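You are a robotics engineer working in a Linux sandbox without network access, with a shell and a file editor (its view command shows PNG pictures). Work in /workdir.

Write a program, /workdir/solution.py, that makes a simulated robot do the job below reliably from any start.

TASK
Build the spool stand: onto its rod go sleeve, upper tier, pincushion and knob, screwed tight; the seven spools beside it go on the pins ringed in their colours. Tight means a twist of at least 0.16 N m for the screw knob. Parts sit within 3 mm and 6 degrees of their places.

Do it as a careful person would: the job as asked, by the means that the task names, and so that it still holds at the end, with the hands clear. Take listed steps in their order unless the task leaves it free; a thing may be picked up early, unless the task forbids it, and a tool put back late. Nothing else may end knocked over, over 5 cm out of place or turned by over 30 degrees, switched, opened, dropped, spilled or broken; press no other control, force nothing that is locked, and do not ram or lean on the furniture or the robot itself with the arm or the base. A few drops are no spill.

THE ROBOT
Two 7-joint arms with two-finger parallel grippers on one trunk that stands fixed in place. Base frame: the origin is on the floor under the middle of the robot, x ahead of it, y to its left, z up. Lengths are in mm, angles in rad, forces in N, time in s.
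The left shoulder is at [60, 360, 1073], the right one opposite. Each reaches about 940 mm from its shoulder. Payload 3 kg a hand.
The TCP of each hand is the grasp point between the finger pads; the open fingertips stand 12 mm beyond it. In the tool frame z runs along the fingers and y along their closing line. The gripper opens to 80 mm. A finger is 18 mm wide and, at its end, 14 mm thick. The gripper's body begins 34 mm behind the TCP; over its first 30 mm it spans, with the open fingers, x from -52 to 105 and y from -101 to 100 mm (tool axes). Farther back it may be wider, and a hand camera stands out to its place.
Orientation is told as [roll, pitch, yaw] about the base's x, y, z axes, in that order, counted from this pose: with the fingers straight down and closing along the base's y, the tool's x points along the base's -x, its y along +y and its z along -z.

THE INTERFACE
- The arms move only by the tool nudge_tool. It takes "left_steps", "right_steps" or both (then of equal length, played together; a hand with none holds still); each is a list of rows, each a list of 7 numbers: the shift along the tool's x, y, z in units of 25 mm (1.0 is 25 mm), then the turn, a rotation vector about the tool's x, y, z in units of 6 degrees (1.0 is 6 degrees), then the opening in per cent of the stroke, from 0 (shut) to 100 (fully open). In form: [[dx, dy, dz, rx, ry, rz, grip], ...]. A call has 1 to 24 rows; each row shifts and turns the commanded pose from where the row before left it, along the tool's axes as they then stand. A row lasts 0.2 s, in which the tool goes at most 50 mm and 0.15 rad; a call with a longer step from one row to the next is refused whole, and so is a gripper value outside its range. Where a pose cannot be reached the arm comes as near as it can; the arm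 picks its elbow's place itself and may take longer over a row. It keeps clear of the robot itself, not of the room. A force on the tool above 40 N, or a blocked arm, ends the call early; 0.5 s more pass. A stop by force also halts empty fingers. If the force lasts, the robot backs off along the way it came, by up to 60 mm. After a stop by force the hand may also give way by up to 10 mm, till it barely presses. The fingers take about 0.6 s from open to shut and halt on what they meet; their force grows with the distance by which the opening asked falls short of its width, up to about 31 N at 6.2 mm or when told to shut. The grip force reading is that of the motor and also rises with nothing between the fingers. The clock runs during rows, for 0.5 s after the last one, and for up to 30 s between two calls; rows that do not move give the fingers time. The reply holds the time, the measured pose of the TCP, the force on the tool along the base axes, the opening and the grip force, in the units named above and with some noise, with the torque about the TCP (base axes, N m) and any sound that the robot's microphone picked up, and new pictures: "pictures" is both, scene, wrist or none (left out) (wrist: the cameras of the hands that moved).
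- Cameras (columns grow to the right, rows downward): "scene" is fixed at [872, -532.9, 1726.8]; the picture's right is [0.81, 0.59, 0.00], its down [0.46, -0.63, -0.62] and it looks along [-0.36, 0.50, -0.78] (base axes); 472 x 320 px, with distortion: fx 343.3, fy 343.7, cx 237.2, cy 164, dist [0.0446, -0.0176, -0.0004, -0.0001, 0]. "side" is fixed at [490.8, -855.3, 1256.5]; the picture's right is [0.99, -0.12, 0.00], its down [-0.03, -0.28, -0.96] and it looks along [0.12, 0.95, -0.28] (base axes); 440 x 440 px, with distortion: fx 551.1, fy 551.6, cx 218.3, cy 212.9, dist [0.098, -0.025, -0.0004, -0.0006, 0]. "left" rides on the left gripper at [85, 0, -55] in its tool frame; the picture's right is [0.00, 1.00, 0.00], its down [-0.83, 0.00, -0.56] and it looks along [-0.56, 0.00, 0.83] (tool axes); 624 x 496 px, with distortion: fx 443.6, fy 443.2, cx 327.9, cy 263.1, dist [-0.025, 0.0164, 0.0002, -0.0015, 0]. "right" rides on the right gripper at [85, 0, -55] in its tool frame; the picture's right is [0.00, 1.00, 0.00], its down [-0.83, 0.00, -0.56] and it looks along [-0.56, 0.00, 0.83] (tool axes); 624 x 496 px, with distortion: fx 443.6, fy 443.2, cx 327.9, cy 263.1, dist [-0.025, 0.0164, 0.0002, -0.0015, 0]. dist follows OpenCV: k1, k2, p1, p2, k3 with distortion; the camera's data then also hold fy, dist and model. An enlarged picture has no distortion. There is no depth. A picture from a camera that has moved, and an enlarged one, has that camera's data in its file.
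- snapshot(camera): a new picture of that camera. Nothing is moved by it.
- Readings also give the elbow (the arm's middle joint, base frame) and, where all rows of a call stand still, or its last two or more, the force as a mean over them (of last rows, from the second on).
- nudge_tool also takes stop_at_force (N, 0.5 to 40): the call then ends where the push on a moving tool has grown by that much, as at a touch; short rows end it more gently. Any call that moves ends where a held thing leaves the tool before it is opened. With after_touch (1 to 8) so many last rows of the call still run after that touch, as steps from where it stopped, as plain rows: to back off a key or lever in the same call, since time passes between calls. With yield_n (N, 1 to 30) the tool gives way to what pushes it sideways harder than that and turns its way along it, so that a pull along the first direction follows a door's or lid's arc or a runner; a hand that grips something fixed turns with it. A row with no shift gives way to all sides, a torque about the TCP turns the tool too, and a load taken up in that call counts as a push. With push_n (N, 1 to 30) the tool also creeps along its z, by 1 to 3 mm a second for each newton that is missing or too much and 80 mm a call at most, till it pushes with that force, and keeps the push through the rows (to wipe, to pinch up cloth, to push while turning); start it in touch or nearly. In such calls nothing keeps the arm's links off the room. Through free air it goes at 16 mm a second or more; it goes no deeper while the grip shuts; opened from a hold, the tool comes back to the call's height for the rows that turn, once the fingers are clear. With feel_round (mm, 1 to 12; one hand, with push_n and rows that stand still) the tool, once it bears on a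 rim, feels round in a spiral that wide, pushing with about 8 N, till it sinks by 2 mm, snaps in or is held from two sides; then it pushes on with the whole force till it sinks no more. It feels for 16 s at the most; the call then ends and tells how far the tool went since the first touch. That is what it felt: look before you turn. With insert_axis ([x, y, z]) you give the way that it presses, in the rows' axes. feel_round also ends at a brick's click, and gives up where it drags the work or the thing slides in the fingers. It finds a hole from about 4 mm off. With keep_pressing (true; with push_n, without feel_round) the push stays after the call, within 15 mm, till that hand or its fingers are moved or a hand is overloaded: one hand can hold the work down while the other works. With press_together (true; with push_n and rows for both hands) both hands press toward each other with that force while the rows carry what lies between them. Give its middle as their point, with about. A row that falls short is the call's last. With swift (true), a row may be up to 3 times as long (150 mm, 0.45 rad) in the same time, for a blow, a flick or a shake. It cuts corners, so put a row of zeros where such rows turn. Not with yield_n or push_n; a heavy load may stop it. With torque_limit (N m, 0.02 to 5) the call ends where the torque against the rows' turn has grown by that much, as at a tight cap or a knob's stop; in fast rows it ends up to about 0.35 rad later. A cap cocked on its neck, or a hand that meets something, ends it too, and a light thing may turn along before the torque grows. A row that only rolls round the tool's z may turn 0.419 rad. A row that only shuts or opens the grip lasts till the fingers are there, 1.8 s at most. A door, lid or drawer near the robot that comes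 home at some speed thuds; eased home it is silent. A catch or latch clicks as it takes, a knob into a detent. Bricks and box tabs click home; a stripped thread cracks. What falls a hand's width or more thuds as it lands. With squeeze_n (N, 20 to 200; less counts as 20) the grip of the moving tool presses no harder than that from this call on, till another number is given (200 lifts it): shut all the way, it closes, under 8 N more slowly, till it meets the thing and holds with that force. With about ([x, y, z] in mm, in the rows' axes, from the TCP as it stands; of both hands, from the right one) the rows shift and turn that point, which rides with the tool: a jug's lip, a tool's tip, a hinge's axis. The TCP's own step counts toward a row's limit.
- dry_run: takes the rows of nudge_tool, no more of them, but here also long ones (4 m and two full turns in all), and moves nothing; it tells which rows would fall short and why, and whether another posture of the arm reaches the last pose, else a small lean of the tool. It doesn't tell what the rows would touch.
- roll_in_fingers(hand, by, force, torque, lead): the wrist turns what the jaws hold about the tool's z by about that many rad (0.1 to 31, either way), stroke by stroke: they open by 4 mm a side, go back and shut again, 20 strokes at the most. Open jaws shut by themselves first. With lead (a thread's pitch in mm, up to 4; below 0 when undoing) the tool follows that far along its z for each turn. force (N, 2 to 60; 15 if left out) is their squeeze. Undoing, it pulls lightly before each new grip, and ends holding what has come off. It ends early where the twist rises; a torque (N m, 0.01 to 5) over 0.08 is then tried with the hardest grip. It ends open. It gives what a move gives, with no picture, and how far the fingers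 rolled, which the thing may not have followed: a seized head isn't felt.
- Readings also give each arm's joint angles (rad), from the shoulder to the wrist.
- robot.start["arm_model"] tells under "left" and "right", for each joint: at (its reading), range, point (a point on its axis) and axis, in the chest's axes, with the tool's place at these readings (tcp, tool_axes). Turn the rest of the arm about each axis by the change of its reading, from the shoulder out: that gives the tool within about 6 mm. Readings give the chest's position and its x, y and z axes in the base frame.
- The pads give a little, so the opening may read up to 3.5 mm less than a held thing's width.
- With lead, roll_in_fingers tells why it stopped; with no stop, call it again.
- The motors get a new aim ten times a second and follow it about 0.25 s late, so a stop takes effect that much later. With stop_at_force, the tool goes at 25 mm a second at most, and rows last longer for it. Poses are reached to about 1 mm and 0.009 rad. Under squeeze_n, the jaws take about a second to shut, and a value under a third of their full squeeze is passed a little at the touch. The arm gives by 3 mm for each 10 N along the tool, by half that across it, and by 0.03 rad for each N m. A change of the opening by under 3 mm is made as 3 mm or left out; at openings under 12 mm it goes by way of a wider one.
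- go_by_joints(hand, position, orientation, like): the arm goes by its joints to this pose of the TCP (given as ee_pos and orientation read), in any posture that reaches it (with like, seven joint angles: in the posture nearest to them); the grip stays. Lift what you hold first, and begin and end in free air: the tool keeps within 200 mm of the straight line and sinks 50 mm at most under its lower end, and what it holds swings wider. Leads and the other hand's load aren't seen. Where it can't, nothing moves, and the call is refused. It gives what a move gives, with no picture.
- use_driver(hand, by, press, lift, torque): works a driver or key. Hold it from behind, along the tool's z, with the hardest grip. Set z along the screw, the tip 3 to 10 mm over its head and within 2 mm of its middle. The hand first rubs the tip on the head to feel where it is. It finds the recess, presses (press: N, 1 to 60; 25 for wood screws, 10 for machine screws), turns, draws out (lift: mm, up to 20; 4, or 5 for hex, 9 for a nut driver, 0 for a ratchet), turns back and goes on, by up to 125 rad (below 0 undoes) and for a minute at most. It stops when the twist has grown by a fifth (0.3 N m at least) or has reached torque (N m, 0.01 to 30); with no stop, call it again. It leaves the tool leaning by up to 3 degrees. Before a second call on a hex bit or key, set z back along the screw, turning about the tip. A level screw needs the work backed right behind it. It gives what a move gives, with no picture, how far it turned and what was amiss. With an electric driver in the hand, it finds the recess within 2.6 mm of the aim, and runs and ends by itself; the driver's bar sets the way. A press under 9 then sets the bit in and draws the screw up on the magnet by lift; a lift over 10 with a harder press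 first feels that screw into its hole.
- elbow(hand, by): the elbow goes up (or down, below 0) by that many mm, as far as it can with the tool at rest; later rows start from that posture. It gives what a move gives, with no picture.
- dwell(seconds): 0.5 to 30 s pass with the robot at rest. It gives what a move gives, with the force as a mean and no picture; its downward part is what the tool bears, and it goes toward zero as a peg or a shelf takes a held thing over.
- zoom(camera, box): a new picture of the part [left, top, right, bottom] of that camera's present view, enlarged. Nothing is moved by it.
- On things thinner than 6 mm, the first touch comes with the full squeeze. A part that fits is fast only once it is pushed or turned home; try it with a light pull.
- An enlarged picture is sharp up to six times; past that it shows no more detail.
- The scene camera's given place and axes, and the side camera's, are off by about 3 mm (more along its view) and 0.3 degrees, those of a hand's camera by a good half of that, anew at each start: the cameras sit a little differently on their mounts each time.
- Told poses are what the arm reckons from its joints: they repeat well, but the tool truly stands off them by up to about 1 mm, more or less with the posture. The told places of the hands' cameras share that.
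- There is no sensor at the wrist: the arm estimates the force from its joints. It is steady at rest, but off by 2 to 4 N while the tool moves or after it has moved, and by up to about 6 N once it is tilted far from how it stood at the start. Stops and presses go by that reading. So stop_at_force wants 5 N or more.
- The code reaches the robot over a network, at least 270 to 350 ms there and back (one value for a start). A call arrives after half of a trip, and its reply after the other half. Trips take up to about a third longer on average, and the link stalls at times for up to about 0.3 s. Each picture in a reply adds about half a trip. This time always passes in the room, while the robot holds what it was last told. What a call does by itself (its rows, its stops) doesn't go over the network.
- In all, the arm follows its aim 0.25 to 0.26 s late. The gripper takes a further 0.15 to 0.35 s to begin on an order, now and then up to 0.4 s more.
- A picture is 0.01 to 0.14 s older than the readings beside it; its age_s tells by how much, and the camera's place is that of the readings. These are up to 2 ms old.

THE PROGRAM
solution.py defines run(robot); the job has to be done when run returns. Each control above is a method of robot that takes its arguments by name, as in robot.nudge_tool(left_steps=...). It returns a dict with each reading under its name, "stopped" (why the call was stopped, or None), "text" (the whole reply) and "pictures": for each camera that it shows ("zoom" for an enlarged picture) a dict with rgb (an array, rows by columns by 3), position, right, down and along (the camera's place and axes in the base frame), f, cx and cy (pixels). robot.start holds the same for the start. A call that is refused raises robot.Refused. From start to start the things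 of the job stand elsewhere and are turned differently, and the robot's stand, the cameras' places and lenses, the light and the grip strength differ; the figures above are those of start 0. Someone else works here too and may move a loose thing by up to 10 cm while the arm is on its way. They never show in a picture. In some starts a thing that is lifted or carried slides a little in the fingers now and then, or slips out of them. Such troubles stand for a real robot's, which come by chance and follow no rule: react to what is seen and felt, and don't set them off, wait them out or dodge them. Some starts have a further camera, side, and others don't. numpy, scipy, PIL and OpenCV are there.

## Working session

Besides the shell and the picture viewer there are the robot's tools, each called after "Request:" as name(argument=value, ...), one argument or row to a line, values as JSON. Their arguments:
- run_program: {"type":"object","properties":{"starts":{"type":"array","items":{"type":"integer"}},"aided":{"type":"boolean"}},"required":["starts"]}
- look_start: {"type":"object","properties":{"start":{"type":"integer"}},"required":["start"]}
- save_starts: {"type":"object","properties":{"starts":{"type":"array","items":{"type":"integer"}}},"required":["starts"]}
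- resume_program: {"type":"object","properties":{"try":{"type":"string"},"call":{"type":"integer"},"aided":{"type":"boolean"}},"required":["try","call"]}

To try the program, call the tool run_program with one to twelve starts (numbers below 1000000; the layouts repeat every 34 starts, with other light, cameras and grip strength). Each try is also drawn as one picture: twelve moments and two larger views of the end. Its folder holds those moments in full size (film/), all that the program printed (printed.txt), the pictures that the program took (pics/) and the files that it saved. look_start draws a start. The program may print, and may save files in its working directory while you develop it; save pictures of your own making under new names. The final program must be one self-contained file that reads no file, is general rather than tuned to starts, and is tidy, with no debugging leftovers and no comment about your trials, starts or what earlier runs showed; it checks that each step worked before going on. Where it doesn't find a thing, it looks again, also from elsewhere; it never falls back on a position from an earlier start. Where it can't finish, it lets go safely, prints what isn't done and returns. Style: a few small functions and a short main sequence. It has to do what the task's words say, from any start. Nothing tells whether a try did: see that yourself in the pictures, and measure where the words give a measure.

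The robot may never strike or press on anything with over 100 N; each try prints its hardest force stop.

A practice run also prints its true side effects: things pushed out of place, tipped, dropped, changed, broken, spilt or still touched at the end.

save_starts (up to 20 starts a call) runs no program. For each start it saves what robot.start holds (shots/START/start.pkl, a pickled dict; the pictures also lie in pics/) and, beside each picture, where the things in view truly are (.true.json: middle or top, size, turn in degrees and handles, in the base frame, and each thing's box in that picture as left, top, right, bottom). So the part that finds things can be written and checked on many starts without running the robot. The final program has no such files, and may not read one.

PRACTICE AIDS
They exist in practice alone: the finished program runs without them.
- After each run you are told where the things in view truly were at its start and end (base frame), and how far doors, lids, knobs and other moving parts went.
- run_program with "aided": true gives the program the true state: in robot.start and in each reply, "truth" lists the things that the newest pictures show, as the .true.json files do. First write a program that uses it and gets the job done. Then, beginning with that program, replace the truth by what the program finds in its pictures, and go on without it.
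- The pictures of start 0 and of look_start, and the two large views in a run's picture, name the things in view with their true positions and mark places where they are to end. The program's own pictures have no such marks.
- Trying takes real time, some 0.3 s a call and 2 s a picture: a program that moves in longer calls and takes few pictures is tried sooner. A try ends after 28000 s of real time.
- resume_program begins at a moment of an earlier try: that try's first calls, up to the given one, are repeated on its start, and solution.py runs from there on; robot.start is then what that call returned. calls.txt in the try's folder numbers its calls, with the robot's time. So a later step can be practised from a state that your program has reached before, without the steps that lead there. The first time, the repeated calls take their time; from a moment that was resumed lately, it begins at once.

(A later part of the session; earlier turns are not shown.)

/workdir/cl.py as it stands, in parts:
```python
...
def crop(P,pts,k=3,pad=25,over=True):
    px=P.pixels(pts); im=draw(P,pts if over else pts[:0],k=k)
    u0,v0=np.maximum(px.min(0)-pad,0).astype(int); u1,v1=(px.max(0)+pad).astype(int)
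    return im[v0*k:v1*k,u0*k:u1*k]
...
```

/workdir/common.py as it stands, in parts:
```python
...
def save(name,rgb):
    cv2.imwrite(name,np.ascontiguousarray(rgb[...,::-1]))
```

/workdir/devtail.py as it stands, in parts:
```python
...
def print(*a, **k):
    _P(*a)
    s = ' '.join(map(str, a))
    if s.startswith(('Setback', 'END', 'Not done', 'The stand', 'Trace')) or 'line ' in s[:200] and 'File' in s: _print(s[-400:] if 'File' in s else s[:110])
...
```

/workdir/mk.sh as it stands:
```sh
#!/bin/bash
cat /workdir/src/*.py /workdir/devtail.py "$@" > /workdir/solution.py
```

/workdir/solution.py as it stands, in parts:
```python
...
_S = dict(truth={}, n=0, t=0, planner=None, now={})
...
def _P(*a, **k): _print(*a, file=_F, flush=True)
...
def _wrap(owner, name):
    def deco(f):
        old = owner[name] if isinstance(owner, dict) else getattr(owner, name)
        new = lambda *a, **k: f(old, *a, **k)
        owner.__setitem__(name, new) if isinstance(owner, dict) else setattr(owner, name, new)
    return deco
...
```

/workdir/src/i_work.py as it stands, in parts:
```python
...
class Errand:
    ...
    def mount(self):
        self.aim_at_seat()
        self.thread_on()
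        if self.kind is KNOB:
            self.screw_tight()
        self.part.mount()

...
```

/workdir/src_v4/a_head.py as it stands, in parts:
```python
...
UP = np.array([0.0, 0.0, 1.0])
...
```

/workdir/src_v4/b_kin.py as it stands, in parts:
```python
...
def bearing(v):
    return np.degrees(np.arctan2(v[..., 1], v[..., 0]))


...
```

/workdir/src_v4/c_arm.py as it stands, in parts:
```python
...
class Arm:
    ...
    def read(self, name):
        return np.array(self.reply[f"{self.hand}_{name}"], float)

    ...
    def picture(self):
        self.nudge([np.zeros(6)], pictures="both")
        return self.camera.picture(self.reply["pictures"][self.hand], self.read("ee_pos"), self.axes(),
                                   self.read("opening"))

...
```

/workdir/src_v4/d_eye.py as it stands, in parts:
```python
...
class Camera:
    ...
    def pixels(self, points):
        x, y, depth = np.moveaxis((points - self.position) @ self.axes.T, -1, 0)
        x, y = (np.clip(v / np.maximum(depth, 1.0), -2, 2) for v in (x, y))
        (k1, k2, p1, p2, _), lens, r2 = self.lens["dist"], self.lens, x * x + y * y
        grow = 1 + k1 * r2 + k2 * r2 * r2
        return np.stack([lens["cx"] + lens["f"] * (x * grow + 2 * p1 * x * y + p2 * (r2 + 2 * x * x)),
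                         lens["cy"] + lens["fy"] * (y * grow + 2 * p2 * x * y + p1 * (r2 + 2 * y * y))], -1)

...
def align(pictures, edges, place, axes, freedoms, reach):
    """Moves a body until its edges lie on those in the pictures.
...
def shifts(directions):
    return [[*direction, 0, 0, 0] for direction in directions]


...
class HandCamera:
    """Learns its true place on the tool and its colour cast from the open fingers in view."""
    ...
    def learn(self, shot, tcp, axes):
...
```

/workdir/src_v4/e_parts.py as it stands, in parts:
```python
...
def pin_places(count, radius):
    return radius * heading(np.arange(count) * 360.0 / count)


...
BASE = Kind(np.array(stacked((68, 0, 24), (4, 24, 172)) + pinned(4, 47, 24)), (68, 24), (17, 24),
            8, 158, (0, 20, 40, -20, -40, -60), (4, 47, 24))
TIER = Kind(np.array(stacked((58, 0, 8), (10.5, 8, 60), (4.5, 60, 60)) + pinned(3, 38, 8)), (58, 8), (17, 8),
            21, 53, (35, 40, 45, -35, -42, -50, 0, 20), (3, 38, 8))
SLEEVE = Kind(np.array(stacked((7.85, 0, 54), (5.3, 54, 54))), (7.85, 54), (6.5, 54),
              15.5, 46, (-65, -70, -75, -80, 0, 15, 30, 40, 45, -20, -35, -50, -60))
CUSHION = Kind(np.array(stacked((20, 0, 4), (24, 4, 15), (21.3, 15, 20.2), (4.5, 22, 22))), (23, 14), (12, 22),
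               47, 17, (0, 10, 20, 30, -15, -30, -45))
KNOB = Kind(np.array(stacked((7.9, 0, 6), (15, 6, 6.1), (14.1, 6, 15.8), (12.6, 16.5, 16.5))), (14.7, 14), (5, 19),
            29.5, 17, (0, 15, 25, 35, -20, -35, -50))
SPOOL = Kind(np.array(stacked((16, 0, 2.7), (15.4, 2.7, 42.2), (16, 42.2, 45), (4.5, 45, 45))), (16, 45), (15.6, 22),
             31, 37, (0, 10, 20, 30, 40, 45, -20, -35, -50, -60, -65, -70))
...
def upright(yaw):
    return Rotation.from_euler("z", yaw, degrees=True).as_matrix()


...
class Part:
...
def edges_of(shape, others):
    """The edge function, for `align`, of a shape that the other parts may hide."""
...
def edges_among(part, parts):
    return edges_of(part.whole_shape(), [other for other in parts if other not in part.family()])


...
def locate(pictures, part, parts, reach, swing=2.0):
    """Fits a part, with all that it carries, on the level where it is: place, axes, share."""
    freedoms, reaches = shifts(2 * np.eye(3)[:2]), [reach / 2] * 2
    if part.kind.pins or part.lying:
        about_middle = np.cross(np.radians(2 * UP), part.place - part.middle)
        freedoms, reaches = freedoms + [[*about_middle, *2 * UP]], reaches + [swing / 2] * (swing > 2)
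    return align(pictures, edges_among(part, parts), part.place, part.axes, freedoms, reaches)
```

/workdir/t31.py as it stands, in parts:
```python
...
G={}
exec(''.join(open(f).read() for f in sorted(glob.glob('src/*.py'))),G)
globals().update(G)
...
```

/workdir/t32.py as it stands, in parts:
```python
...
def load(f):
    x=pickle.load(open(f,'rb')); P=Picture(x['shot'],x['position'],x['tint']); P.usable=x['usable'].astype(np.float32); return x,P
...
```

```bash
cd /workdir; cat src/e_parts.py
```

```text
# ---------------------------------------------------------------- the parts
# A shape is a list of upright cylinders [x, y, radius, bottom, top] over the part's foot.
# A flat one is a circle drawn on the part: a bore's mouth or a coloured ring.

RING = 18.3
PIN_LENGTH = 31.0
ON_ITS_SIDE = np.array([[0.0, 0.0, 1.0], [0.0, 1.0, 0.0], [-1.0, 0.0, 0.0]])


def pin_places(count, radius):
    return radius * heading(np.arange(count) * 360.0 / count)


def pinned(count, radius, deck):
    return [row for x, y, _ in pin_places(count, radius)
            for row in ([x, y, RING, deck, deck], [x, y, 3, deck, deck + PIN_LENGTH])]


def stacked(*rings):
    return [[0, 0, *ring] for ring in rings]


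@dataclass(frozen=True, eq=False)
class Kind:
    shape: np.ndarray
    face: tuple            # radius and height of the round face that it is found by
    swatch: tuple          # radius and height at which its colour is read
    width: float           # of the place where the fingers take it
    hold: float            # height of the TCP over its foot
    tilts: tuple           # of the grips to choose from
    pins: tuple = ()       # count, radius and deck height
    endwise: bool = False  # whether it lies and is held by its two ends

    def __deepcopy__(self, memo):
        return self

    @property
    def height(self):
        return self.shape[:, 4].max()

    @property
    def radius(self):
        return self.shape[:, 2].max()


BASE = Kind(np.array(stacked((68, 0, 24), (4, 24, 172)) + pinned(4, 47, 24)), (68, 24), (17, 24),
            8, 158, (0, 20, 40, -20, -40, -60), (4, 47, 24))
TIER = Kind(np.array(stacked((58, 0, 8), (10.5, 8, 60), (4.5, 60, 60)) + pinned(3, 38, 8)), (58, 8), (17, 8),
            21, 53, (35, 40, 45, -35, -42, -50, 0, 20), (3, 38, 8))
SLEEVE = Kind(np.array(stacked((7.85, 0, 54), (5.3, 54, 54))), (7.85, 54), (6.5, 54),
              15.5, 46, (-65, -70, -75, -80, 0, 15, 30, 40, 45, -20, -35, -50, -60))
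CUSHION = Kind(np.array(stacked((20, 0, 4), (24, 4, 15), (21.3, 15, 20.2), (4.5, 22, 22))), (23, 14), (12, 22),
               47, 17, (0, 10, 20, 30, -15, -30, -45))
KNOB = Kind(np.array(stacked((7.9, 0, 6), (15, 6, 6.1), (14.1, 6, 15.8), (12.6, 16.5, 16.5))), (14.7, 14), (5, 19),
            29.5, 17, (0, 15, 25, 35, -20, -35, -50))
SPOOL = Kind(np.array(stacked((16, 0, 2.7), (15.4, 2.7, 42.2), (16, 42.2, 45), (4.5, 45, 45))), (16, 45), (15.6, 22),
             31, 37, (0, 10, 20, 30, 40, 45, -20, -35, -50, -60, -65, -70))

THREAD_HUES = {"red": 1, "orange": 25, "yellow": 52, "green": 130, "blue": -140, "purple": -88, "white": None}
# Name: kind and hue (None is white). Big things come first, as they rule out look-alikes.
WANTED = {"base": (BASE, 31), "tier": (TIER, 31), "pincushion": (CUSHION, -38),
          **{f"{colour} spool": (SPOOL, hue) for colour, hue in THREAD_HUES.items()},
          "knob": (KNOB, None), "sleeve": (SLEEVE, 48)}


def upright(yaw):
    return Rotation.from_euler("z", yaw, degrees=True).as_matrix()


@dataclass(eq=False)
class Part:
    name: str
    kind: Kind
    place: np.ndarray          # of its foot
    axes: np.ndarray = field(default_factory=lambda: np.eye(3))
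    host: "Part" = None
    seat: np.ndarray = None    # where its foot belongs, in the host's frame
    riders: list = field(default_factory=list)

    @property
    def mounted(self):
        return bool(self.host) and self in self.host.riders

    @property
    def lying(self):
        return self.axes[2, 2] < 0.7

    @property
    def middle(self):
        return self.place + self.axes[:, 2] * self.kind.height / 2

    def family(self):
        """The part and all that it carries."""
        return [self, *(part for rider in self.riders for part in rider.family())]

    def put(self, place, axes):
        turn = axes @ self.axes.T
        for rider in self.family()[1:]:
            rider.place, rider.axes = place + turn @ (rider.place - self.place), turn @ rider.axes
        self.place, self.axes = place, axes

    def stand_at(self, place):
        self.put(place, upright(bearing(self.axes[:, 1]) - 90))

    def mount(self):
        self.stand_at(self.host.place + self.host.axes @ self.seat)
        self.host.riders.append(self)

    def whole_shape(self):
        shapes = [part.kind.shape.copy() for part in self.family()]
        for part, shape in zip(self.family(), shapes):
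            feet = (part.place + shape[:, :2] @ part.axes[:, :2].T - self.place) @ self.axes
            shape[:, :2], shape[:, 3:] = feet[:, :2], shape[:, 3:] + feet[:, 2:]
        return np.vstack(shapes)


def posts_of(parts):
    """Upright posts [x, y, radius, top] that cover the parts."""
    posts = [np.zeros((0, 4))]
    for part in parts:
        kind = part.kind
        shape = kind.shape[kind.shape[:, 4] > kind.shape[:, 3]]
        tops, radii = part.place + shape[:, [0, 1, 4]] @ part.axes.T, shape[:, 2]
        if part.lying:
            tops = part.place + np.linspace(5, kind.height - 5, 5)[:, None] * part.axes[:, 2] + kind.radius * UP
            radii = np.full(5, kind.radius + 1)
        posts.append(np.column_stack([tops[:, :2], radii, tops[:, 2]]))
    return np.vstack(posts)


def hidden(points, eye, shape):
    """Which points lie behind or inside the shape's cylinders, as seen from the eye."""
    x, y, radius, bottom, top = shape[shape[:, 4] > shape[:, 3]].T
    ray = (eye - points)[:, None]
    rise = np.where(np.abs(ray[..., 2]) < 1e-6, 1e-6, ray[..., 2])
    ends = np.stack([bottom + 0.3 - points[:, 2:], top - 0.3 - points[:, 2:]]) / rise
    first, last = np.maximum(ends.min(0), 0), np.minimum(ends.max(0), 1)
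    offset = np.stack([x, y], -1) - points[:, None, :2]
    nearest = np.clip((offset * ray[..., :2]).sum(2) / ((ray[..., :2] ** 2).sum(2) + 1e-9), first, last)
    passing = np.linalg.norm(offset - nearest[..., None] * ray[..., :2], axis=2)
    return ((first < last) & (passing < radius - 0.3)).any(1)


def contours(shape, eye):
    """Points and tangents on the rims and side outlines of a shape, as seen from the eye."""
    points, tangents = [], []
    for x, y, radius, bottom, top in shape:
        outward = heading(np.linspace(0, 360, int(12 + 6 * radius ** 0.7), endpoint=False))
        for z in {bottom, top}:
            points.append([x, y, z] + radius * outward)
            tangents.append(np.cross(UP, outward))
        toward = eye[:2] - [x, y]
        spread = np.degrees(np.arccos(min(radius / (np.linalg.norm(toward) + 1e-9), 1.0)))
        heights = np.arange(bottom + 2, top - 1, 2.0)[:, None]
        for side in heading(bearing(toward) + np.array([-spread, spread])):
            points.append([x, y, 0] + radius * side + heights * UP)
            tangents.append(np.tile(UP, (len(heights), 1)))
    return np.vstack(points), np.vstack(tangents)


def in_sight(camera, points, parts):
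    seen = camera.shows(camera.pixels(points))
    for part in parts:
        eye = (camera.position - part.place) @ part.axes
        seen &= ~hidden((points - part.place) @ part.axes, eye, part.kind.shape)
    return seen


def edges_of(shape, others):
    """The edge function, for `align`, of a shape that the other parts may hide."""
    def edges(camera, place, axes):
        eye = (camera.position - place) @ axes
        points, tangents = contours(shape, eye)
        open_view = ~hidden(points, eye, shape)
        points, tangents = place + points[open_view] @ axes.T, tangents[open_view] @ axes.T
        crosswise = np.linalg.norm(np.cross(tangents, unit(points - camera.position)), axis=1) > 0.25
        seen = crosswise & in_sight(camera, points, others)
        return points[seen], tangents[seen]
    return edges


def edges_among(part, parts):
    return edges_of(part.whole_shape(), [other for other in parts if other not in part.family()])


def in_view(pictures, part, parts):
    """Whether the pictures show enough of a part's place to tell if it is there."""
    return sum(len(edges_among(part, parts)(picture, part.place, part.axes)[0]) for picture in pictures) >= 40


def locate(pictures, part, parts, reach, swing=2.0):
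    """Fits a part, with all that it carries, on the level where it is: place, axes, share."""
    freedoms, reaches = shifts(2 * np.eye(3)[:2]), [reach / 2] * 2
    if part.kind.pins or part.lying:
        about_middle = np.cross(np.radians(2 * UP), part.place - part.middle)
        freedoms, reaches = freedoms + [[*about_middle, *2 * UP]], reaches + [swing / 2] * (swing > 2)
    return align(pictures, edges_among(part, parts), part.place, part.axes, freedoms, reaches)
```

```bash
cd /workdir; export OMP_NUM_THREADS=1; ls runs/028_start236 | head -20; head -12 runs/028_start236/log.txt | cut -c1-250; python - <<'E'
import pickle, json, glob, numpy as np
from scipy.spatial.transform import Rotation
np.set_printoptions(suppress=True, precision=2)
A=pickle.load(open('runs/028_start236/all.pkl','rb'))
fs=sorted(glob.glob('runs/028_start236/pics/*_left.json'), key=lambda f:int(f.split('/')[-1].split('_')[0]))
print(len(fs), fs[:4])
pc=[(n,k,r) for n,name,k,r in A if k.get('pictures') and 'left_steps' in k]
PD=np.diag([-1.,1,-1])
for f,(n,k,r) in list(zip(fs,pc))[:4]:
    j=json.load(open(f)); ax=Rotation.from_euler('xyz',r['left_orientation']).as_matrix()@PD
    print(f,n,ax.T@(np.array(j['position'])-r['left_ee_pos']), ax.T@np.array(j['along']), ax.T@np.array(j['right']))
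E
```

```text
all.pkl
calls.txt
film
film.png
log.txt
pics
printed.txt
solution.py
views_1013.pkl
views_102.pkl
views_1045.pkl
views_1078.pkl
views_1106.pkl
views_1135.pkl
views_1167.pkl
views_1200.pkl
views_1228.pkl
views_130.pkl
views_159.pkl
views_191.pkl
scene 37 4 base [753.  76.] knob [653. -34.] oran_ [915. 453.] whit_ [1153.  138.]
scene 69 7 base [753.  76.] knob [653. -34.] oran_ [915. 454.] yell_ [943. 489.] gree_ [1153.  140.] whit_ [894. 388.] slee_ [995. 158.]
Setback: not found: tier, pincushion, red spool, blue spool, purple spool
scene 102 6 base [753.  76.] knob [653. -34.] oran_ [915. 454.] gree_ [1152.  141.] whit_ [915. 372.] slee_ [943. 499.]
scene 130 7 base [753.  76.] knob [653. -34.] oran_ [914. 454.] yell_ [985. 434.] gree_ [1153.  139.] whit_ [915. 371.] slee_ [998. 464.]
Setback: not found: tier, pincushion, red spool, blue spool, purple spool
scene 159 6 base [753.  76.] knob [653. -34.] oran_ [915. 454.] blue_ [622. 211.] whit_ [915. 371.] slee_ [995. 158.]
scene 191 6 base [753.  76.] knob [653. -34.] oran_ [915. 454.] yell_ [957. 465.] gree_ [1152.  138.] slee_ [995. 158.]
Setback: not found: tier, pincushion, red spool, blue spool, purple spool, white spool
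scene 224 6 base [753.  76.] knob [653. -34.] oran_ [914. 454.] gree_ [1152.  135.] whit_ [915. 372.] slee_ [945. 172.]
scene 252 7 base [753.  76.] knob [653. -34.] oran_ [915. 454.] yell_ [944. 490.] gree_ [1153.  138.] whit_ [894. 387.] slee_ [995. 158.]
Setback: not found: tier, pincushion, red spool, blue spool, purple spool
261 ['runs/028_start236/pics/559_left.json', 'runs/028_start236/pics/568_left.json', 'runs/028_start236/pics/570_left.json', 'runs/028_start236/pics/572_left.json']
runs/028_start236/pics/559_left.json 2 [ 83.55   0.3  -54.42] [-0.56  0.    0.83] [ 0.  1. -0.]
runs/028_start236/pics/568_left.json 11 [ 85.28   0.59 -53.36] [-0.56  0.    0.83] [ 0.  1. -0.]
runs/028_start236/pics/570_left.json 13 [ 85.33   0.22 -53.23] [-0.56  0.    0.83] [ 0.  1. -0.]
runs/028_start236/pics/572_left.json 15 [ 85.16   0.23 -53.39] [-0.56  0.    0.83] [0. 1. 0.]
```

```bash
cd /workdir; export OMP_NUM_THREADS=1; cat > t34.py <<'E'
import json, glob, os, sys, numpy as np
from PIL import Image, ImageDraw
exec(''.join(open(f).read() for f in sorted(glob.glob('src/*.py'))))
np.set_printoptions(suppress=True, precision=2)
d='runs/027_start236/pics/'
MOUNT=np.array([85.25,0.3,-53.3])
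C=np.array([[0,1,0],[-0.8290,0,-0.5592],[-0.5592,0,0.8290]])
def load(n):
    j=json.load(open(d+n+'.json')); j['rgb']=np.array(Image.open(d+n+'.png').convert('RGB'))
    for k in ('position','right','down','along'): j[k]=np.array(j[k])
    ax=np.array([j['right'],j['down'],j['along']]).T@C
    return j, j['position']-ax@MOUNT, ax
cam=HandCamera()
for f in sorted(glob.glob(d+'*_left.json'), key=lambda f:int(os.path.basename(f).split('_')[0])):
    n=os.path.basename(f)[:-5]; j,t,a=load(n)
    if t[2]>1200 and len(cam.mounts)<12 and int(n.split('_')[0])>0: cam.learn(j,t,a)
print(np.array(cam.mounts), np.median(cam.mounts,0))
ims=[]
for n in ('473_left','476_left','527_left','530_left'):
    j,t,a=load(n); p=cam.picture(j,t,a,29.5)
    place=t-17*UP; side=a[:,1]
    swing=[[*np.cross(np.radians(side), place-t), *side]]
    fr=shifts([np.cross(side,UP),UP])+swing+shifts([side])
    print(n,'tcp',t,'z axis',a[:,2])
    for reach in ([0.1],[6,8,10]):
        pl,ax,sh=align([p],edges_of(KNOB.shape,[]),place,np.eye(3),fr,reach)
        print('   ',reach,pl-place,np.degrees(np.arcsin(ax[:2,2])),round(sh,2))
    im=Image.fromarray(j['rgb']).resize((624*3,496*3),Image.LANCZOS); D=ImageDraw.Draw(im)
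    for (P,A,c) in ((place,np.eye(3),'lime'),(pl,ax,'red')):
        for u,v in p.pixels(edges_of(KNOB.shape,[])(p,P,A)[0])*3+1: D.ellipse([u-2,v-2,u+2,v+2],fill=c)
    ims.append(im.crop((640,940,1400,1488)))
out=Image.new('RGB',(1520,1096))
for i,im in enumerate(ims): out.paste(im,((i%2)*760,(i//2)*548))
out.save('k236b.png')
E
python t34.py
```

```text
[[ 83.94  -1.58 -56.34]
 [ 83.96  -1.58 -56.39]
 [ 83.98  -1.58 -56.4 ]
 [ 83.98  -1.59 -56.33]
 [ 84.01  -1.59 -56.33]
 [ 83.97  -1.59 -56.35]
 [ 83.95  -1.59 -56.32]
 [ 83.97  -1.58 -56.36]
 [ 83.99  -1.58 -56.36]
 [ 83.98  -1.58 -56.41]
 [ 83.96  -1.59 -56.36]
 [ 83.95  -1.59 -56.33]] [ 83.97  -1.59 -56.35]
473_left tcp [653.63 -32.17 998.21] z axis [ 0.01  0.   -1.  ]
    [0.1] [-0.95 -1.   -1.01] [-0.09 -0.  ] 0.16
    [6, 8, 10] [-2.4 -0.1 -1.8] [0.29 0.  ] 0.62
476_left tcp [ 761.31   72.74 1112.88] z axis [ 0.01  0.   -1.  ]
    [0.1] [-0.97  0.11  0.06] [-1.35 -0.01] 0.16
    [6, 8, 10] [-2.5  -0.02 -1.73] [0.32 0.  ] 0.59
527_left tcp [653.72 -33.22 998.37] z axis [ 0.  0. -1.]
    [0.1] [-0.33 -0.05 -1.03] [0.53 0.07] 0.67
    [6, 8, 10] [-0.07 -0.01 -1.2 ] [0.32 0.04] 0.67
530_left tcp [ 758.33   72.33 1112.09] z axis [ 0. -0. -1.]
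    [0.1] [-0.49 -0.03 -0.94] [0.78 0.  ] 0.63
    [6, 8, 10] [-0.24 -0.03 -1.1 ] [0.6 0. ] 0.63
```

View /workdir/k236b.png

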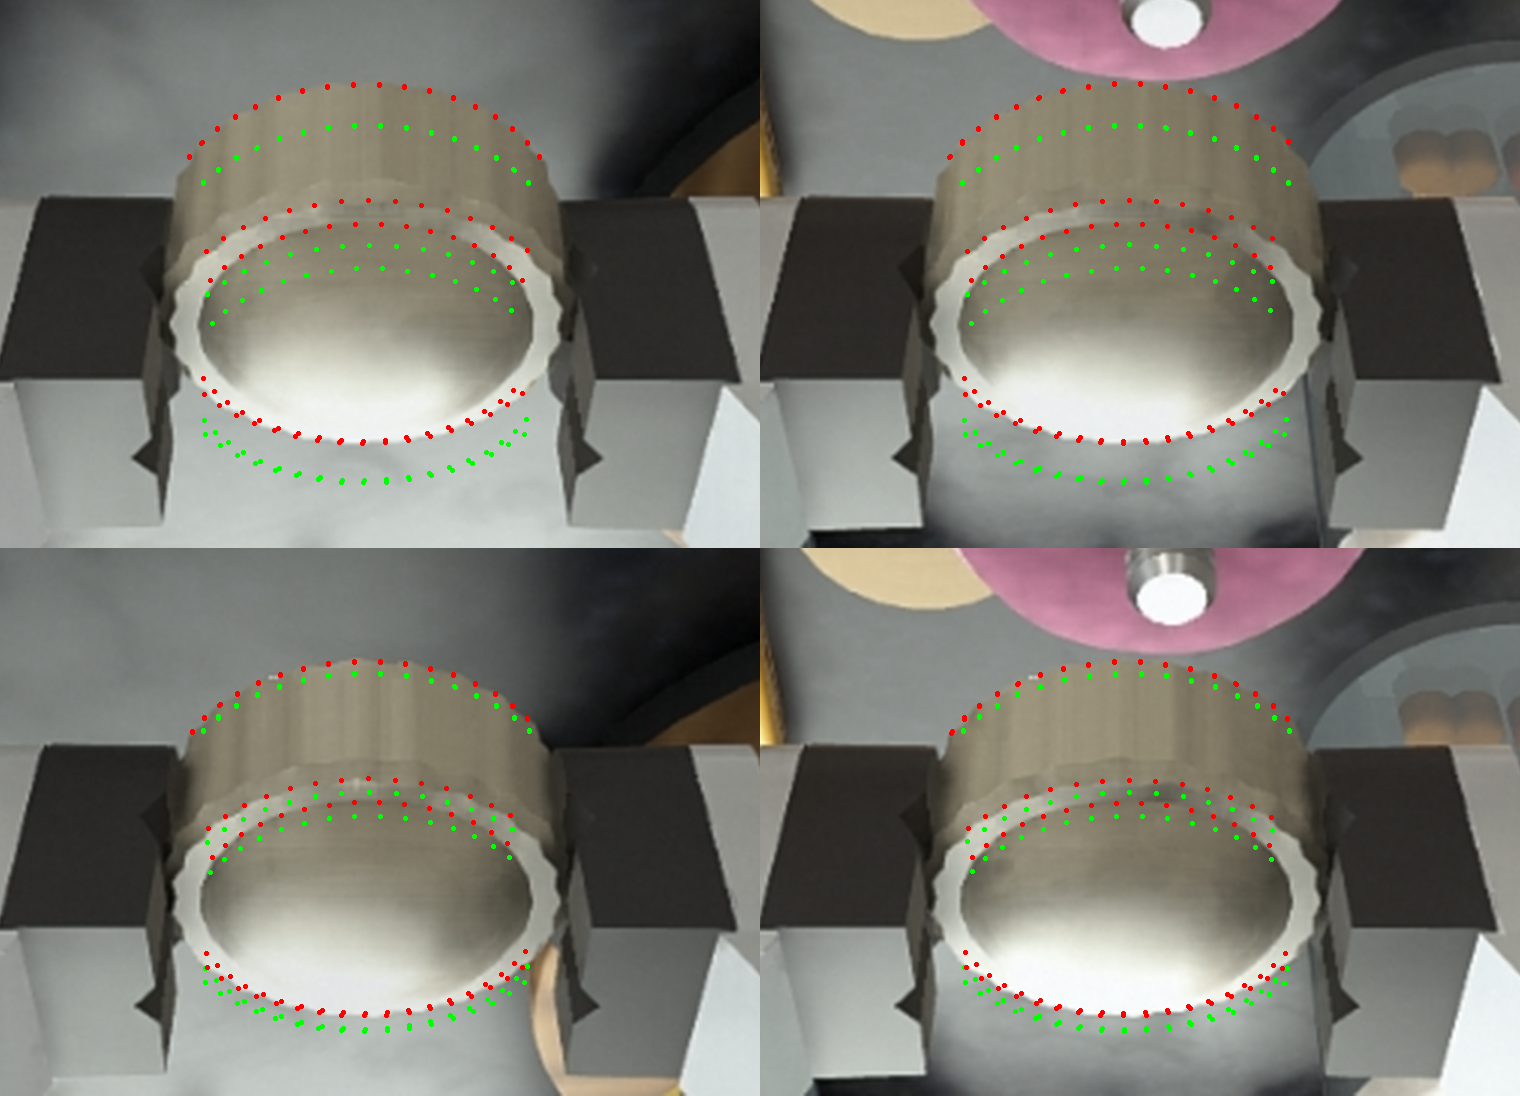

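```bash
cd /workdir; export OMP_NUM_THREADS=1; cat > t35.py <<'E'
exec(open('t34.py').read().split("ims=[]")[0].replace("print(np.array","(np.array"))
camR=HandCamera()
def stand(x,y,yaw=107+45,tyaw=-140+90):
    P={}
    b=P['base']=Part('base',BASE,np.array([x,y,910.]),upright(yaw))
    lv=24
    for n,k in (('sleeve',SLEEVE),('tier',TIER),('pincushion',CUSHION)):
        p=P[n]=Part(n,k,np.zeros(3),upright(tyaw),host=b,seat=lv*UP); p.mount(); lv+=k.height
    for h in (b,P['tier']):
        for i,at in enumerate(pin_places(*h.kind.pins[:2])):
            p=P[h.name+str(i)]=Part(h.name+str(i),SPOOL,np.zeros(3),host=h,seat=at+h.kind.pins[2]*UP); p.mount()
    return P
sv=[cam.picture(*load(n),80) for n in ('490_left','492_left','494_left','496_left','498_left','500_left','502_left')]
P=stand(752.5,76); pl,ax,sh=locate(sv,P['base'],P.values(),8,8); print('survey before',pl,bearing(ax[:,0]),sh)
sv=[cam.picture(*load(n),80) for n in ('558_left','560_left','562_left','564_left','566_left','568_left')]
P=stand(752.5,76); pl,ax,sh=locate(sv,P['base'],P.values(),8,8); print('survey after',pl,bearing(ax[:,0]),sh)
ims=[]
for n in ('476_left','530_left'):
    j,t,a=load(n); p=cam.picture(j,t,a,29.5)
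    for x0 in ((752.5,76),(758,72.3)):
        P=stand(*x0); P['knob']=Part('knob',KNOB,t-18*UP)
        pl,ax,sh=locate([p],P['base'],P.values(),7); print(n,t,x0,pl,bearing(ax[:,0]),sh)
    im=Image.fromarray(j['rgb']).resize((624*2,496*2),Image.LANCZOS); D=ImageDraw.Draw(im)
    for u,v in p.pixels(edges_among(P['base'],P.values())(p,pl,ax)[0])*2+.5: D.ellipse([u-1.5,v-1.5,u+1.5,v+1.5],fill='lime')
    ims.append(im.crop((300,0,1050,900)))
out=Image.new('RGB',(1500,900))
for i,im in enumerate(ims): out.paste(im,(i*750,0))
out.save('k236c.png')
E
python t35.py; sed -n '/^class Site/,/^class Planner/p' src/g_plan.py | head -120
```

```text
survey before [752.52  76.69 910.  ] 152.06132580286484 0.7766698042855211
survey after [752.55  76.85 910.  ] 152.05819677910898 0.7806033347478799
476_left [ 761.31   72.74 1112.88] (752.5, 76) [754.19  77.01 910.  ] 152.1473785430767 0.6062128205358781
476_left [ 761.31   72.74 1112.88] (758, 72.3) [754.19  77.01 910.  ] 152.1452665281773 0.605688761428609
530_left [ 758.33   72.33 1112.09] (752.5, 76) [753.87  76.9  910.  ] 152.13884605906938 0.6168972657170225
530_left [ 758.33   72.33 1112.09] (758, 72.3) [753.87  76.9  910.  ] 152.13815719723817 0.6165283699940494
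class Site:
    """A place where a part is taken or left."""
    foot: np.ndarray
    rise: float = HOVER       # the part comes and goes by a point so far above
    back: float = 0.0         # and so far toward the wrist
    host: Part = None
    turn: float = None        # by how much the part should be turned on its way here
    along: float = None       # bearing of a part that lies here; `foot` is then its middle

    def over(self, poses):
        return moved(poses, self.rise, self.back)


def grip_poses(kind, site):
    """The ways to hold a part at this site. One that lies is held as if it stood, swung by a right angle."""
    tilts, yaws = kind.tilts, np.arange(-255.0, 256.0, 7.5)
    if site.along is not None:
        tilts = [t for t in tilts if abs(t) >= 35 or kind.endwise]
        yaws = (site.along + 90 * kind.endwise) % 180 + np.array([-360, -180, 0, 180])
    elif site.back or kind is KNOB and site.host:
        tilts = [t for t in tilts if abs(t) >= 20] if site.back else [0]
    yaw, tilt = np.array(list(product(yaws[np.abs(yaws) < 256], tilts))).T
    hold, back = grip_offsets(kind, tilt)
    poses = np.column_stack([np.tile(site.foot, (len(yaw), 1)), yaw, tilt])
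    if site.along is None:
        return moved(poses, hold[:, None], back[:, None])
    if not kind.endwise:
        poses = moved(poses, 0, kind.height / 2 - hold[:, None])
        poses[:, 4] = swung(tilt)
    poses[:, 2] = COUNTER + np.maximum(kind.radius + 6, hang_of_hand(kind, poses[:, 4]) + 2)
    return poses[poses[:, 2] < COUNTER + kind.radius + 10.5]


def room_at(poses, kind, site, posts):
    """Room about grips at a site. What stands over the part itself overhangs, and spares the fingers."""
    if not site.back:
        return hand_room(poses, kind, posts)
    apart = np.linalg.norm(posts[:, :2] - site.foot[:2], axis=1) > posts[:, 2] + kind.radius + 2
    return np.min([hand_room(poses, kind, posts[apart]), bars_clearance(HAND_BODY, poses, posts),
                   hand_room(moved(poses, site.rise / 3, site.back), kind, posts, True)], 0)


def stances(arm, kind, site, posts, own, least_ease):
    """The grips of a part at this site that the arm reaches with room to spare, and their costs."""
    poses = grip_poses(kind, site)
    poses = poses[np.linalg.norm(poses[:, :3] - 200 * tool_axes(poses)[..., 2] - arm.kin.shoulder, axis=1) < 830]
    room, screwed = room_at(poses, kind, site, posts), kind is KNOB and site.host
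    keep = ((room.min(initial=99) if screwed else room) > 2.5) & (hand_room(poses, kind, posts_of(own)) > 1.5)
    poses, room = poses[keep], room[keep]
    if not len(poses):
        return poses, room
    q, ease = np.tile(arm.rest_posture, (len(poses), 1)), 9.0
    for start, end in ((arm.rest, site.over(poses)), (site.over(poses), poses)):
        for _, q, spare in arm.kin.follow(q, start, end, 90, 22):
            ease = np.minimum(ease, spare)
    room = np.minimum(room, arm_room(arm, q, posts) - 6)
    cost = (np.maximum(14 - room, 0) ** 2 / 10 + 12 * np.maximum(0.4 - ease, 0) + 60 * np.maximum(0.2 - ease, 0)
            + np.abs(poses[:, 3]) / 200 + np.abs(poses[:, 4]) / 40 + (poses[:, 4] < 0))
    keep = (room > 2.5) & (ease > least_ease)
    return poses[keep], cost[keep]


@dataclass
class Move:
    arm: Arm
    part: Part
    kind: Kind
    source: Site
    target: Site
    take: np.ndarray
    leave: np.ndarray
    cost: float


def pairings(part, target, takes, leaves):
    """For each tilt the cheapest pair of grips; a steady tilt keeps a standing part upright."""
    (take, take_cost), (leave, leave_cost) = takes, leaves
    turn = leave[:, 3] - take[:, 3:4]
    cost = take_cost[:, None] + leave_cost + np.abs(turn) / 200
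    if target.turn is not None:
        cost += (wrap(3 * (turn - target.turn)) / 60) ** 2 if part.kind is TIER else (turn - target.turn) ** 2
    standing = swung(take[:, 4:]) if part.lying and target.along is None else take[:, 4:]
    for tilt in np.intersect1d(standing, leave[:, 4]):
        costs = np.where((standing == tilt) & (leave[:, 4] == tilt), cost, np.inf)
        i, j = np.unravel_index(np.argmin(costs), costs.shape)
        yield take[i], leave[j], costs[i, j]


def rehearse(move, posts):
    """Whether there is a way from rest to the part and on to its new site."""
    arm, kind, over_part = move.arm, move.kind, move.source.over(move.take)
    there = route(arm, arm.rest_posture, arm.rest, over_part, kind, np.vstack([posts, posts_of(move.part.family())]))
    return bool(there and route(arm, there[1], over_part, move.target.over(move.leave), kind, posts, True))
```

View /workdir/k236c.png

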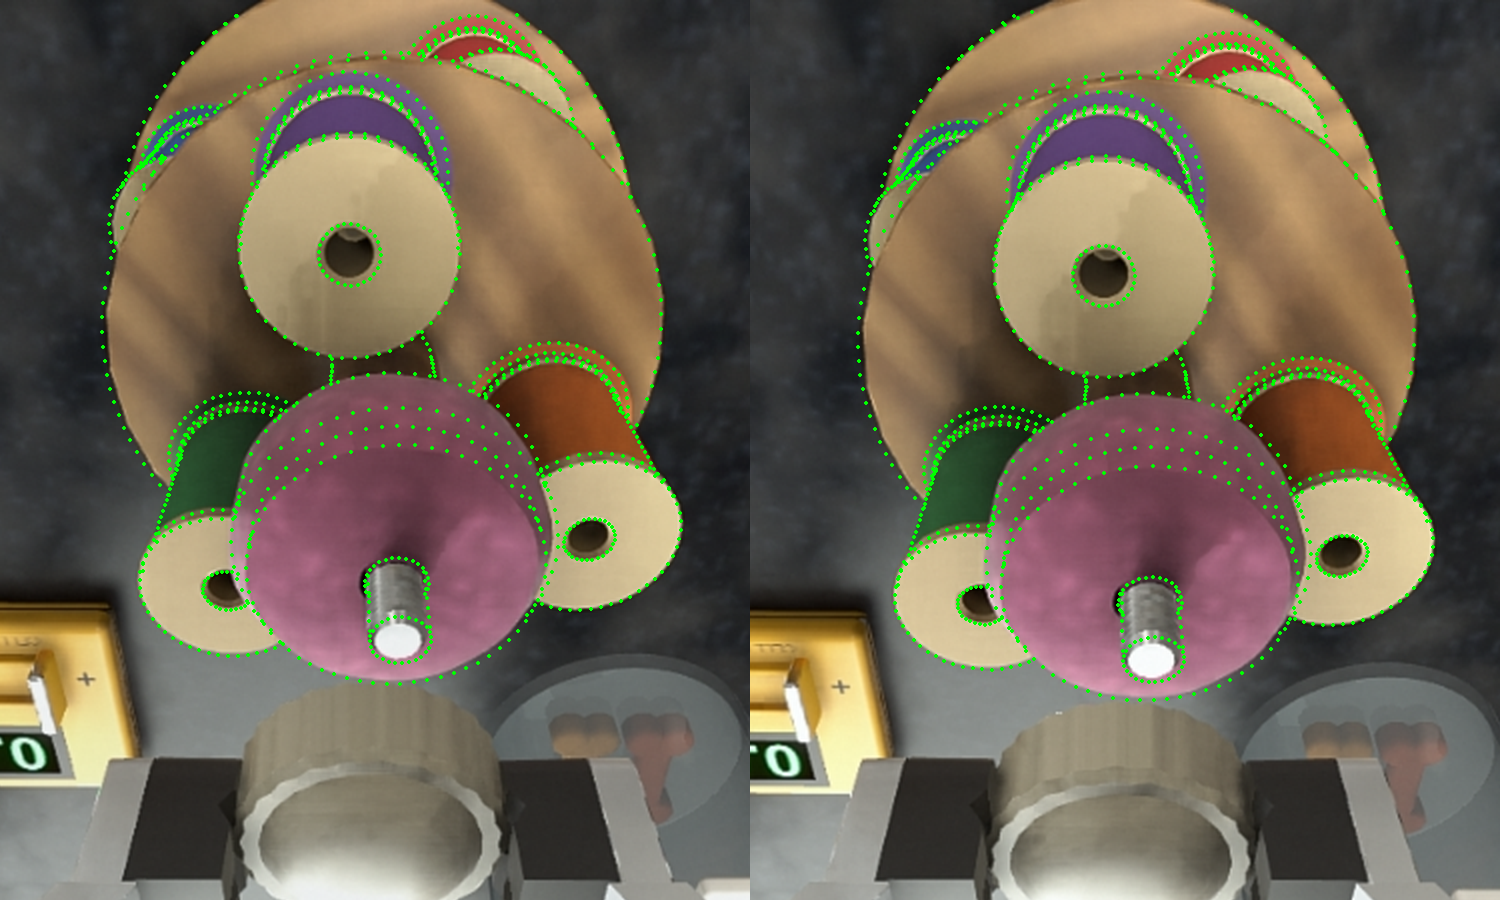

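```bash
cd /workdir; cat > devresume.py <<'E'

_S['looks'] = 0
class _Enough(Exception): pass
@_wrap(_G, 'look_around')
def _(old, planner, middle, attempt):
    _S['looks'] += 1
    if _S['looks'] > 2: raise _Enough()
    if not planner.parts:
        P = {}
        b = P['base'] = Part('base', BASE, np.array([752.5, 76.7, 910.]), upright(152)); lv = 24
        for n, k in (('sleeve', SLEEVE), ('tier', TIER), ('pincushion', CUSHION)):
            p = P[n] = Part(n, k, np.zeros(3), upright(-50), host=b, seat=lv * UP); p.mount(); lv += k.height
        for h, names in ((b, 'red blue yellow white'), (P['tier'], 'green orange purple')):
            for n, at in zip(names.split(), pin_places(*h.kind.pins[:2])):
                p = P[n + ' spool'] = Part(n + ' spool', SPOOL, np.zeros(3), host=h, seat=at + h.kind.pins[2] * UP); p.mount()
        planner.parts = P
    old(planner, middle, attempt + 2)
@_wrap(Arm, 'call')
def _(old, s, control, **k):
    old(s, control, **k); r = s.reply
    if s.load or 'by' in k:
        _P('     c%d %s pos %s ori %s F %s q %s open %.1f | %s' % (_S['n'], {a: b for a, b in k.items() if 'steps' not in a}, s.read('ee_pos').round(1), np.degrees(s.read('orientation')).round(1), s.read('contact_force').round(1), s.read('joint angles').round(2), s.read('opening'), r['stopped']))
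        if 'feel_round' in k or 'by' in k or 'short' in r['text'] or 'reach' in r['text']: _P('        ', r['text'][:600].replace('\n', ' / '))
@_wrap(Arm, 'move')
def _(old, s, *w, **k):
    r = old(s, *w, **k)
    if s.load: _P('        aim', s.aim.round(1), 'lag', (s.read('ee_pos') - s.aim[:3]).round(1))
    return r
E
./mk.sh devresume.py; python -c "import ast;ast.parse(open('solution.py').read())"; cat src/b_kin.py
```

```text
# ---------------------------------------------------------------- poses and kinematics
# A pose is [x, y, z, yaw, tilt]. The closing line stays level; the tilt swings the
# fingers away from the camera's side (above 0) or toward it (below 0).

def heading(yaw):
    """Level unit vectors at these bearings."""
    a = np.radians(yaw)
    return np.stack([np.cos(a), np.sin(a), np.zeros_like(a)], -1)


def bearing(v):
    return np.degrees(np.arctan2(v[..., 1], v[..., 0]))


def wrap(angle):
    return (angle + 180.0) % 360.0 - 180.0


def tool_axes(poses):
    """Rotation matrices of the tool at these poses."""
    poses = np.asarray(poses, float)
    ahead, tilt = heading(poses[..., 3]), np.radians(poses[..., 4:5])
    sin, cos = np.sin(tilt), np.cos(tilt)
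    return np.stack([-cos * ahead - sin * UP, np.cross(UP, ahead), sin * ahead - cos * UP], -1)


def steps_between(a, b, stride, turn):
    gap = np.abs(np.asarray(b) - a)
    return int(max(1, np.ceil(np.max(np.linalg.norm(gap[..., :3], axis=-1)) / stride),
                   np.ceil(np.max(np.linalg.norm(gap[..., 3:], axis=-1)) / turn)))


class Kinematics:
    """One arm's joint chain; every method works on a batch of postures."""

    def __init__(self, model, chest):
        self.at = np.array(model["at"])
        self.low, self.high = np.array(model["range"]).T
        self.points = np.array(model["point"]) + chest
        self.axes = np.array(model["axis"]) / np.linalg.norm(model["axis"], axis=1)[:, None]
        self.tcp = np.array(model["tcp"]) + chest
        self.tool = np.array(model["tool_axes"]).T
        self.side = np.sign(model["point"][0][1])
        self.shoulder, self.skews = self.points[0], np.cross(np.eye(3), self.axes[:, None])

    def forward(self, q):
        """TCP, tool axes, joint points and joint axes."""
        angles = (q - self.at)[..., None, None]
        turn = np.eye(3) + np.sin(angles) * self.skews + (1 - np.cos(angles)) * (self.skews @ self.skews)
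        for joint in range(1, 7):
            turn[:, joint] = turn[:, joint - 1] @ turn[:, joint]
        links = np.einsum("njab,jb->nja", turn, np.diff([*self.points, self.tcp], axis=0))
        ends = self.shoulder + np.cumsum(links, 1)
        return ends[:, -1], turn[:, -1] @ self.tool, ends - links, np.einsum("njab,jb->nja", turn, self.axes)

    def track(self, q, poses, rounds=2):
        """Postures at the poses by least joint motion, as the arm moves, and the miss in mm."""
        goal = tool_axes(poses)
        for left in range(rounds, -1, -1):
            tcp, tool, points, axes = self.forward(q)
            error = np.concatenate([(poses[:, :3] - tcp) / 1000,
                                    0.5 * np.cross(tool, goal, axis=1).sum(2)], 1)
            if not left:
                return q, 1000 * np.linalg.norm(error * [1, 1, 1, 0.2, 0.2, 0.2], axis=1)
            jacobian = np.concatenate([np.cross(axes, (tcp[:, None] - points) / 1000), axes], 2)
            gram = jacobian.transpose(0, 2, 1) @ jacobian + 2e-5 * np.eye(6)
            step = (jacobian @ np.linalg.solve(gram, error[..., None]))[..., 0]
            q = q + step * np.minimum(1, 0.35 / (np.abs(step).max(1, keepdims=True) + 1e-9))

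    def follow(self, q, start, end, stride, turn):
        """Yields pose, posture and ease (below 0: out of reach) along straight moves."""
        count = steps_between(start, end, stride, turn)
        for i in range(1, count + 1):
            poses = start + (end - start) * i / count
            q, miss = self.track(q, poses, 4 if i == count else 2)
            yield poses, q, np.where(miss < (1 if i == count else 12), self.ease(q), -1.0)

    def ease(self, q):
        """Radians to spare before a joint limit or a stretched elbow."""
        spare = np.minimum(q - self.low, self.high - q).min(1) - 0.06
        return np.minimum(spare, q[:, 3] - 0.6)

    def spheres(self, q):
        """Centres and radii of balls that cover the wrist and forearm."""
        tcp, tool, points, axes = self.forward(q)
        wrist, inward, back = points[:, 4], -self.side * axes[:, 5], -tool[:, :, 2]
        forearm = axes[:, 4] * np.sign(np.sum(axes[:, 4] * (points[:, 3] - wrist), 1))[:, None]
        balls = [(tcp + back * d, 47) for d in (165, 205, 235)]
        balls += [(wrist + forearm * d, 58) for d in (0, 70, 150, 230, 310, 384)]
        balls += [(wrist + forearm * d + inward * s, 52) for d in (0, 80, 160) for s in (-20, 75)]
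        return np.stack([c for c, _ in balls], 1), np.array([r for _, r in balls], float)


# ---------------------------------------------------------------- clearance

def outline(corners, y_from, y_to, spacing=4.0):
    """Bars [x, z, y_from, y_to] along the tool's y that trace a line in its x-z plane."""
    bars = []
    for a, b in zip(corners[:-1], corners[1:]):
        count = int(np.ceil(np.hypot(b[0] - a[0], b[1] - a[1]) / spacing))
        bars += [[x, z, y_from, y_to] for x, z in np.linspace(a, b, count, endpoint=False)]
    return bars + [[*corners[-1], y_from, y_to]]


HAND_BODY = np.array(
    outline([(-31, -107), (-25, -70), (-19, -34), (19, -34), (25, -70), (31, -107)], -102, 102, 6)
    + outline([(-52, -82), (-52, -45), (-22, -45)], -17, 17, 5)
    + outline([(87, -82), (109, -70), (95, -48), (74, -62), (87, -82)], -13, 13, 7)
    + outline([(78, -70), (28, -87)], -6, 6, 6)
    + outline([(-44, -150), (-44, -108)], -20, 20, 14) + outline([(44, -150), (44, -108)], -20, 20, 14)
    + outline([(-33, -145), (-33, -108), (33, -108), (33, -145)], -92, 100, 22))
HAND_BALLS = np.array([[0, y, z, 40] for y in (-70, 0, 70) for z in (-65, -115)]
                      + [[0, -25, -12, 25], [0, 25, -12, 25], [90, 0, -65, 22], [55, 0, -75, 18]])


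def finger_bars(opening):
    half = opening / 2
    tip, root = [(-9, -9), (-9, 12), (9, 12), (9, -9)], [(-10, -34), (-10, -16), (10, -16), (10, -34)]
    return np.array(outline(tip, half, half + 15, 7) + outline(tip, -half - 15, -half, 7)
                    + outline(root, half + 6, half + 26, 10) + outline(root, -half - 26, -half - 6, 10))


def gap(beside, above):
    """Distance to a post from the level gap to its side and the height over its top."""
    return np.where((beside > 0) & (above > 0), np.hypot(beside, above), np.maximum(beside, above))


def room_among(points, posts):
    """Level distance from each point to the nearest of the posts [x, y, radius, top]."""
    return (np.linalg.norm(points[:, None, :2] - posts[:, :2], axis=2) - posts[:, 2]).min(1, initial=999)


def bars_clearance(bars, poses, posts, enough=15.0):
    """Least distance from the bars, at each pose, to the posts, up to `enough`."""
    poses, posts = poses.astype(np.float32), posts.astype(np.float32)
    x, z, y_from, y_to = bars.astype(np.float32).T
    tilt, yaw = np.radians(poses[:, 4:5]), np.radians(poses[:, 3:4])
    ahead = z * np.sin(tilt) - x * np.cos(tilt)
    height = poses[:, 2:3] - z * np.cos(tilt) - x * np.sin(tilt)
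    dx, dy = posts[:, 0] - poses[:, 0:1], posts[:, 1] - poses[:, 1:2]
    forward, side = dx * np.cos(yaw) + dy * np.sin(yaw), dy * np.cos(yaw) - dx * np.sin(yaw)
    slack = posts[:, 2] + enough
    at, post = np.nonzero((np.abs(side) < y_to.max() + slack) & (posts[:, 3] > height.min(1, keepdims=True) - enough)
                          & (forward > ahead.min(1, keepdims=True) - slack)
                          & (forward < ahead.max(1, keepdims=True) + slack))
    least = np.full(len(poses), enough)
    for first in range(0, len(at), 2000):
        i, j = at[first:first + 2000], post[first:first + 2000]
        aside = side[i, j][:, None]
        beside = np.hypot(ahead[i] - forward[i, j][:, None], aside - np.clip(aside, y_from, y_to)) - posts[j, 2:3]
        np.minimum.at(least, i, gap(beside, height[i] - posts[j, 3:4]).min(1))
    return least


def balls_clearance(centres, radii, posts):
    """Least distance from each set of balls to the posts and the counter."""
    least = np.full(len(centres), 999.0)
    for (x, y, z), radius in zip(centres.transpose(1, 2, 0)[..., None], radii):
        near = posts[(posts[:, 3] > z.min() - radius - 20) & (posts[:, 0] - posts[:, 2] < x.max() + radius + 20)]
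        gaps = gap(np.hypot(x - near[:, 0], y - near[:, 1]) - near[:, 2], z - near[:, 3])
        least = np.minimum(least, np.hstack([gaps, z - COUNTER]).min(1) - radius)
    return least
```

Request:
resume_program(
  try="027_start236",
  call=503,
  aided=true,
)

```text
start 236: the program ran to its end; ended at 1561 s after 77 calls; force stops 0; side effects: none; picture: runs/029_start236/film.png
truly, at the start (base frame, mm): spool stand base middle [794.0, 80.0, 996.0], turned 107.0 degrees; brass sleeve middle [771.0, -87.0, 937.0], turned -18.0 degrees; upper tier middle [683.0, -111.0, 940.0], turned -95.0 degrees; pincushion middle [782.0, -245.0, 921.0], turned 150.0 degrees; red cotton spool middle [610.0, 265.0, 932.0], turned -67.0 degrees; blue cotton spool middle [624.0, 192.0, 932.0], turned 144.0 degrees; yellow cotton spool middle [749.0, 210.0, 932.0], turned 171.0 degrees; white cotton spool middle [870.0, 219.0, 932.0], turned -122.0 degrees; green cotton spool middle [679.0, 339.0, 932.0], turned 155.0 degrees; orange cotton spool middle [644.0, 64.0, 932.0], turned 35.0 degrees; purple cotton spool middle [695.0, 222.0, 932.0], turned 179.0 degrees; screw knob middle [716.0, -255.0, 919.0], turned -4.0 degrees; bobbin winder crank middle [875.0, 430.0, 961.0], turned to 0.0 degrees (shut 0.0, open 360.0); vacuum pump knob middle [970.0, 180.0, 1103.0], slid to -0.0 (shut 0.0, open 42.0)
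truly, at the end (base frame, mm): spool stand base middle [751.0, 76.0, 996.0], turned 103.0 degrees; brass sleeve middle [752.0, 76.0, 961.0], turned -20.0 degrees; upper tier middle [752.0, 76.0, 1018.0], turned -144.0 degrees; pincushion middle [752.0, 75.0, 1059.0], turned 145.0 degrees; red cotton spool middle [712.0, 101.0, 956.0], turned -77.0 degrees; blue cotton spool middle [727.0, 36.0, 956.0], turned 149.0 degrees; yellow cotton spool middle [791.0, 50.0, 956.0], turned -101.0 degrees; white cotton spool middle [777.0, 116.0, 956.0], turned -150.0 degrees; green cotton spool middle [774.0, 45.0, 1018.0], turned -131.0 degrees; orange cotton spool middle [767.0, 110.0, 1018.0], turned 84.0 degrees; purple cotton spool middle [714.0, 72.0, 1018.0], turned -178.0 degrees; screw knob middle [751.0, 76.0, 1080.0], turned -9.0 degrees
truly, parts that move: bobbin winder crank turns from 0 (shut) to 360 (open) degrees: 0 at the start, 0 to 0 on the way, 0 at the end; vacuum pump knob slides from 0 (shut) to 42 (open) mm: -0 at the start, -0 to -0 on the way, -0 at the end; vacuum treat jar lid turns from 0 (shut) to 100 (open) degrees: -0 at the start, -0 to -0 on the way, -0 at the end; vacuum release button slides from 0 (shut) to 3 (open) mm: -0 at the start, -0 to -0 on the way, -0 at the end; stud press lever turns from 0 (shut) to 42 (open) degrees: -0 at the start, -0 to -0 on the way, -0 at the end; tester contact slides from 0 (shut) to 22 (open) mm: -0 at the start, -0 to -0 on the way, -0 at the end; thread drawer slides from 0 (shut) to 361 (open) mm: 0 at the start, 0 to 0 on the way, 0 at the end; winder bobbin cup turns from 0 (shut) to 360 (open) degrees: 0 at the start, 0 to 0 on the way, 0 at the end
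The stand is built and its knob is tight.
END calls 77 time 1560.2 cpu 56
```

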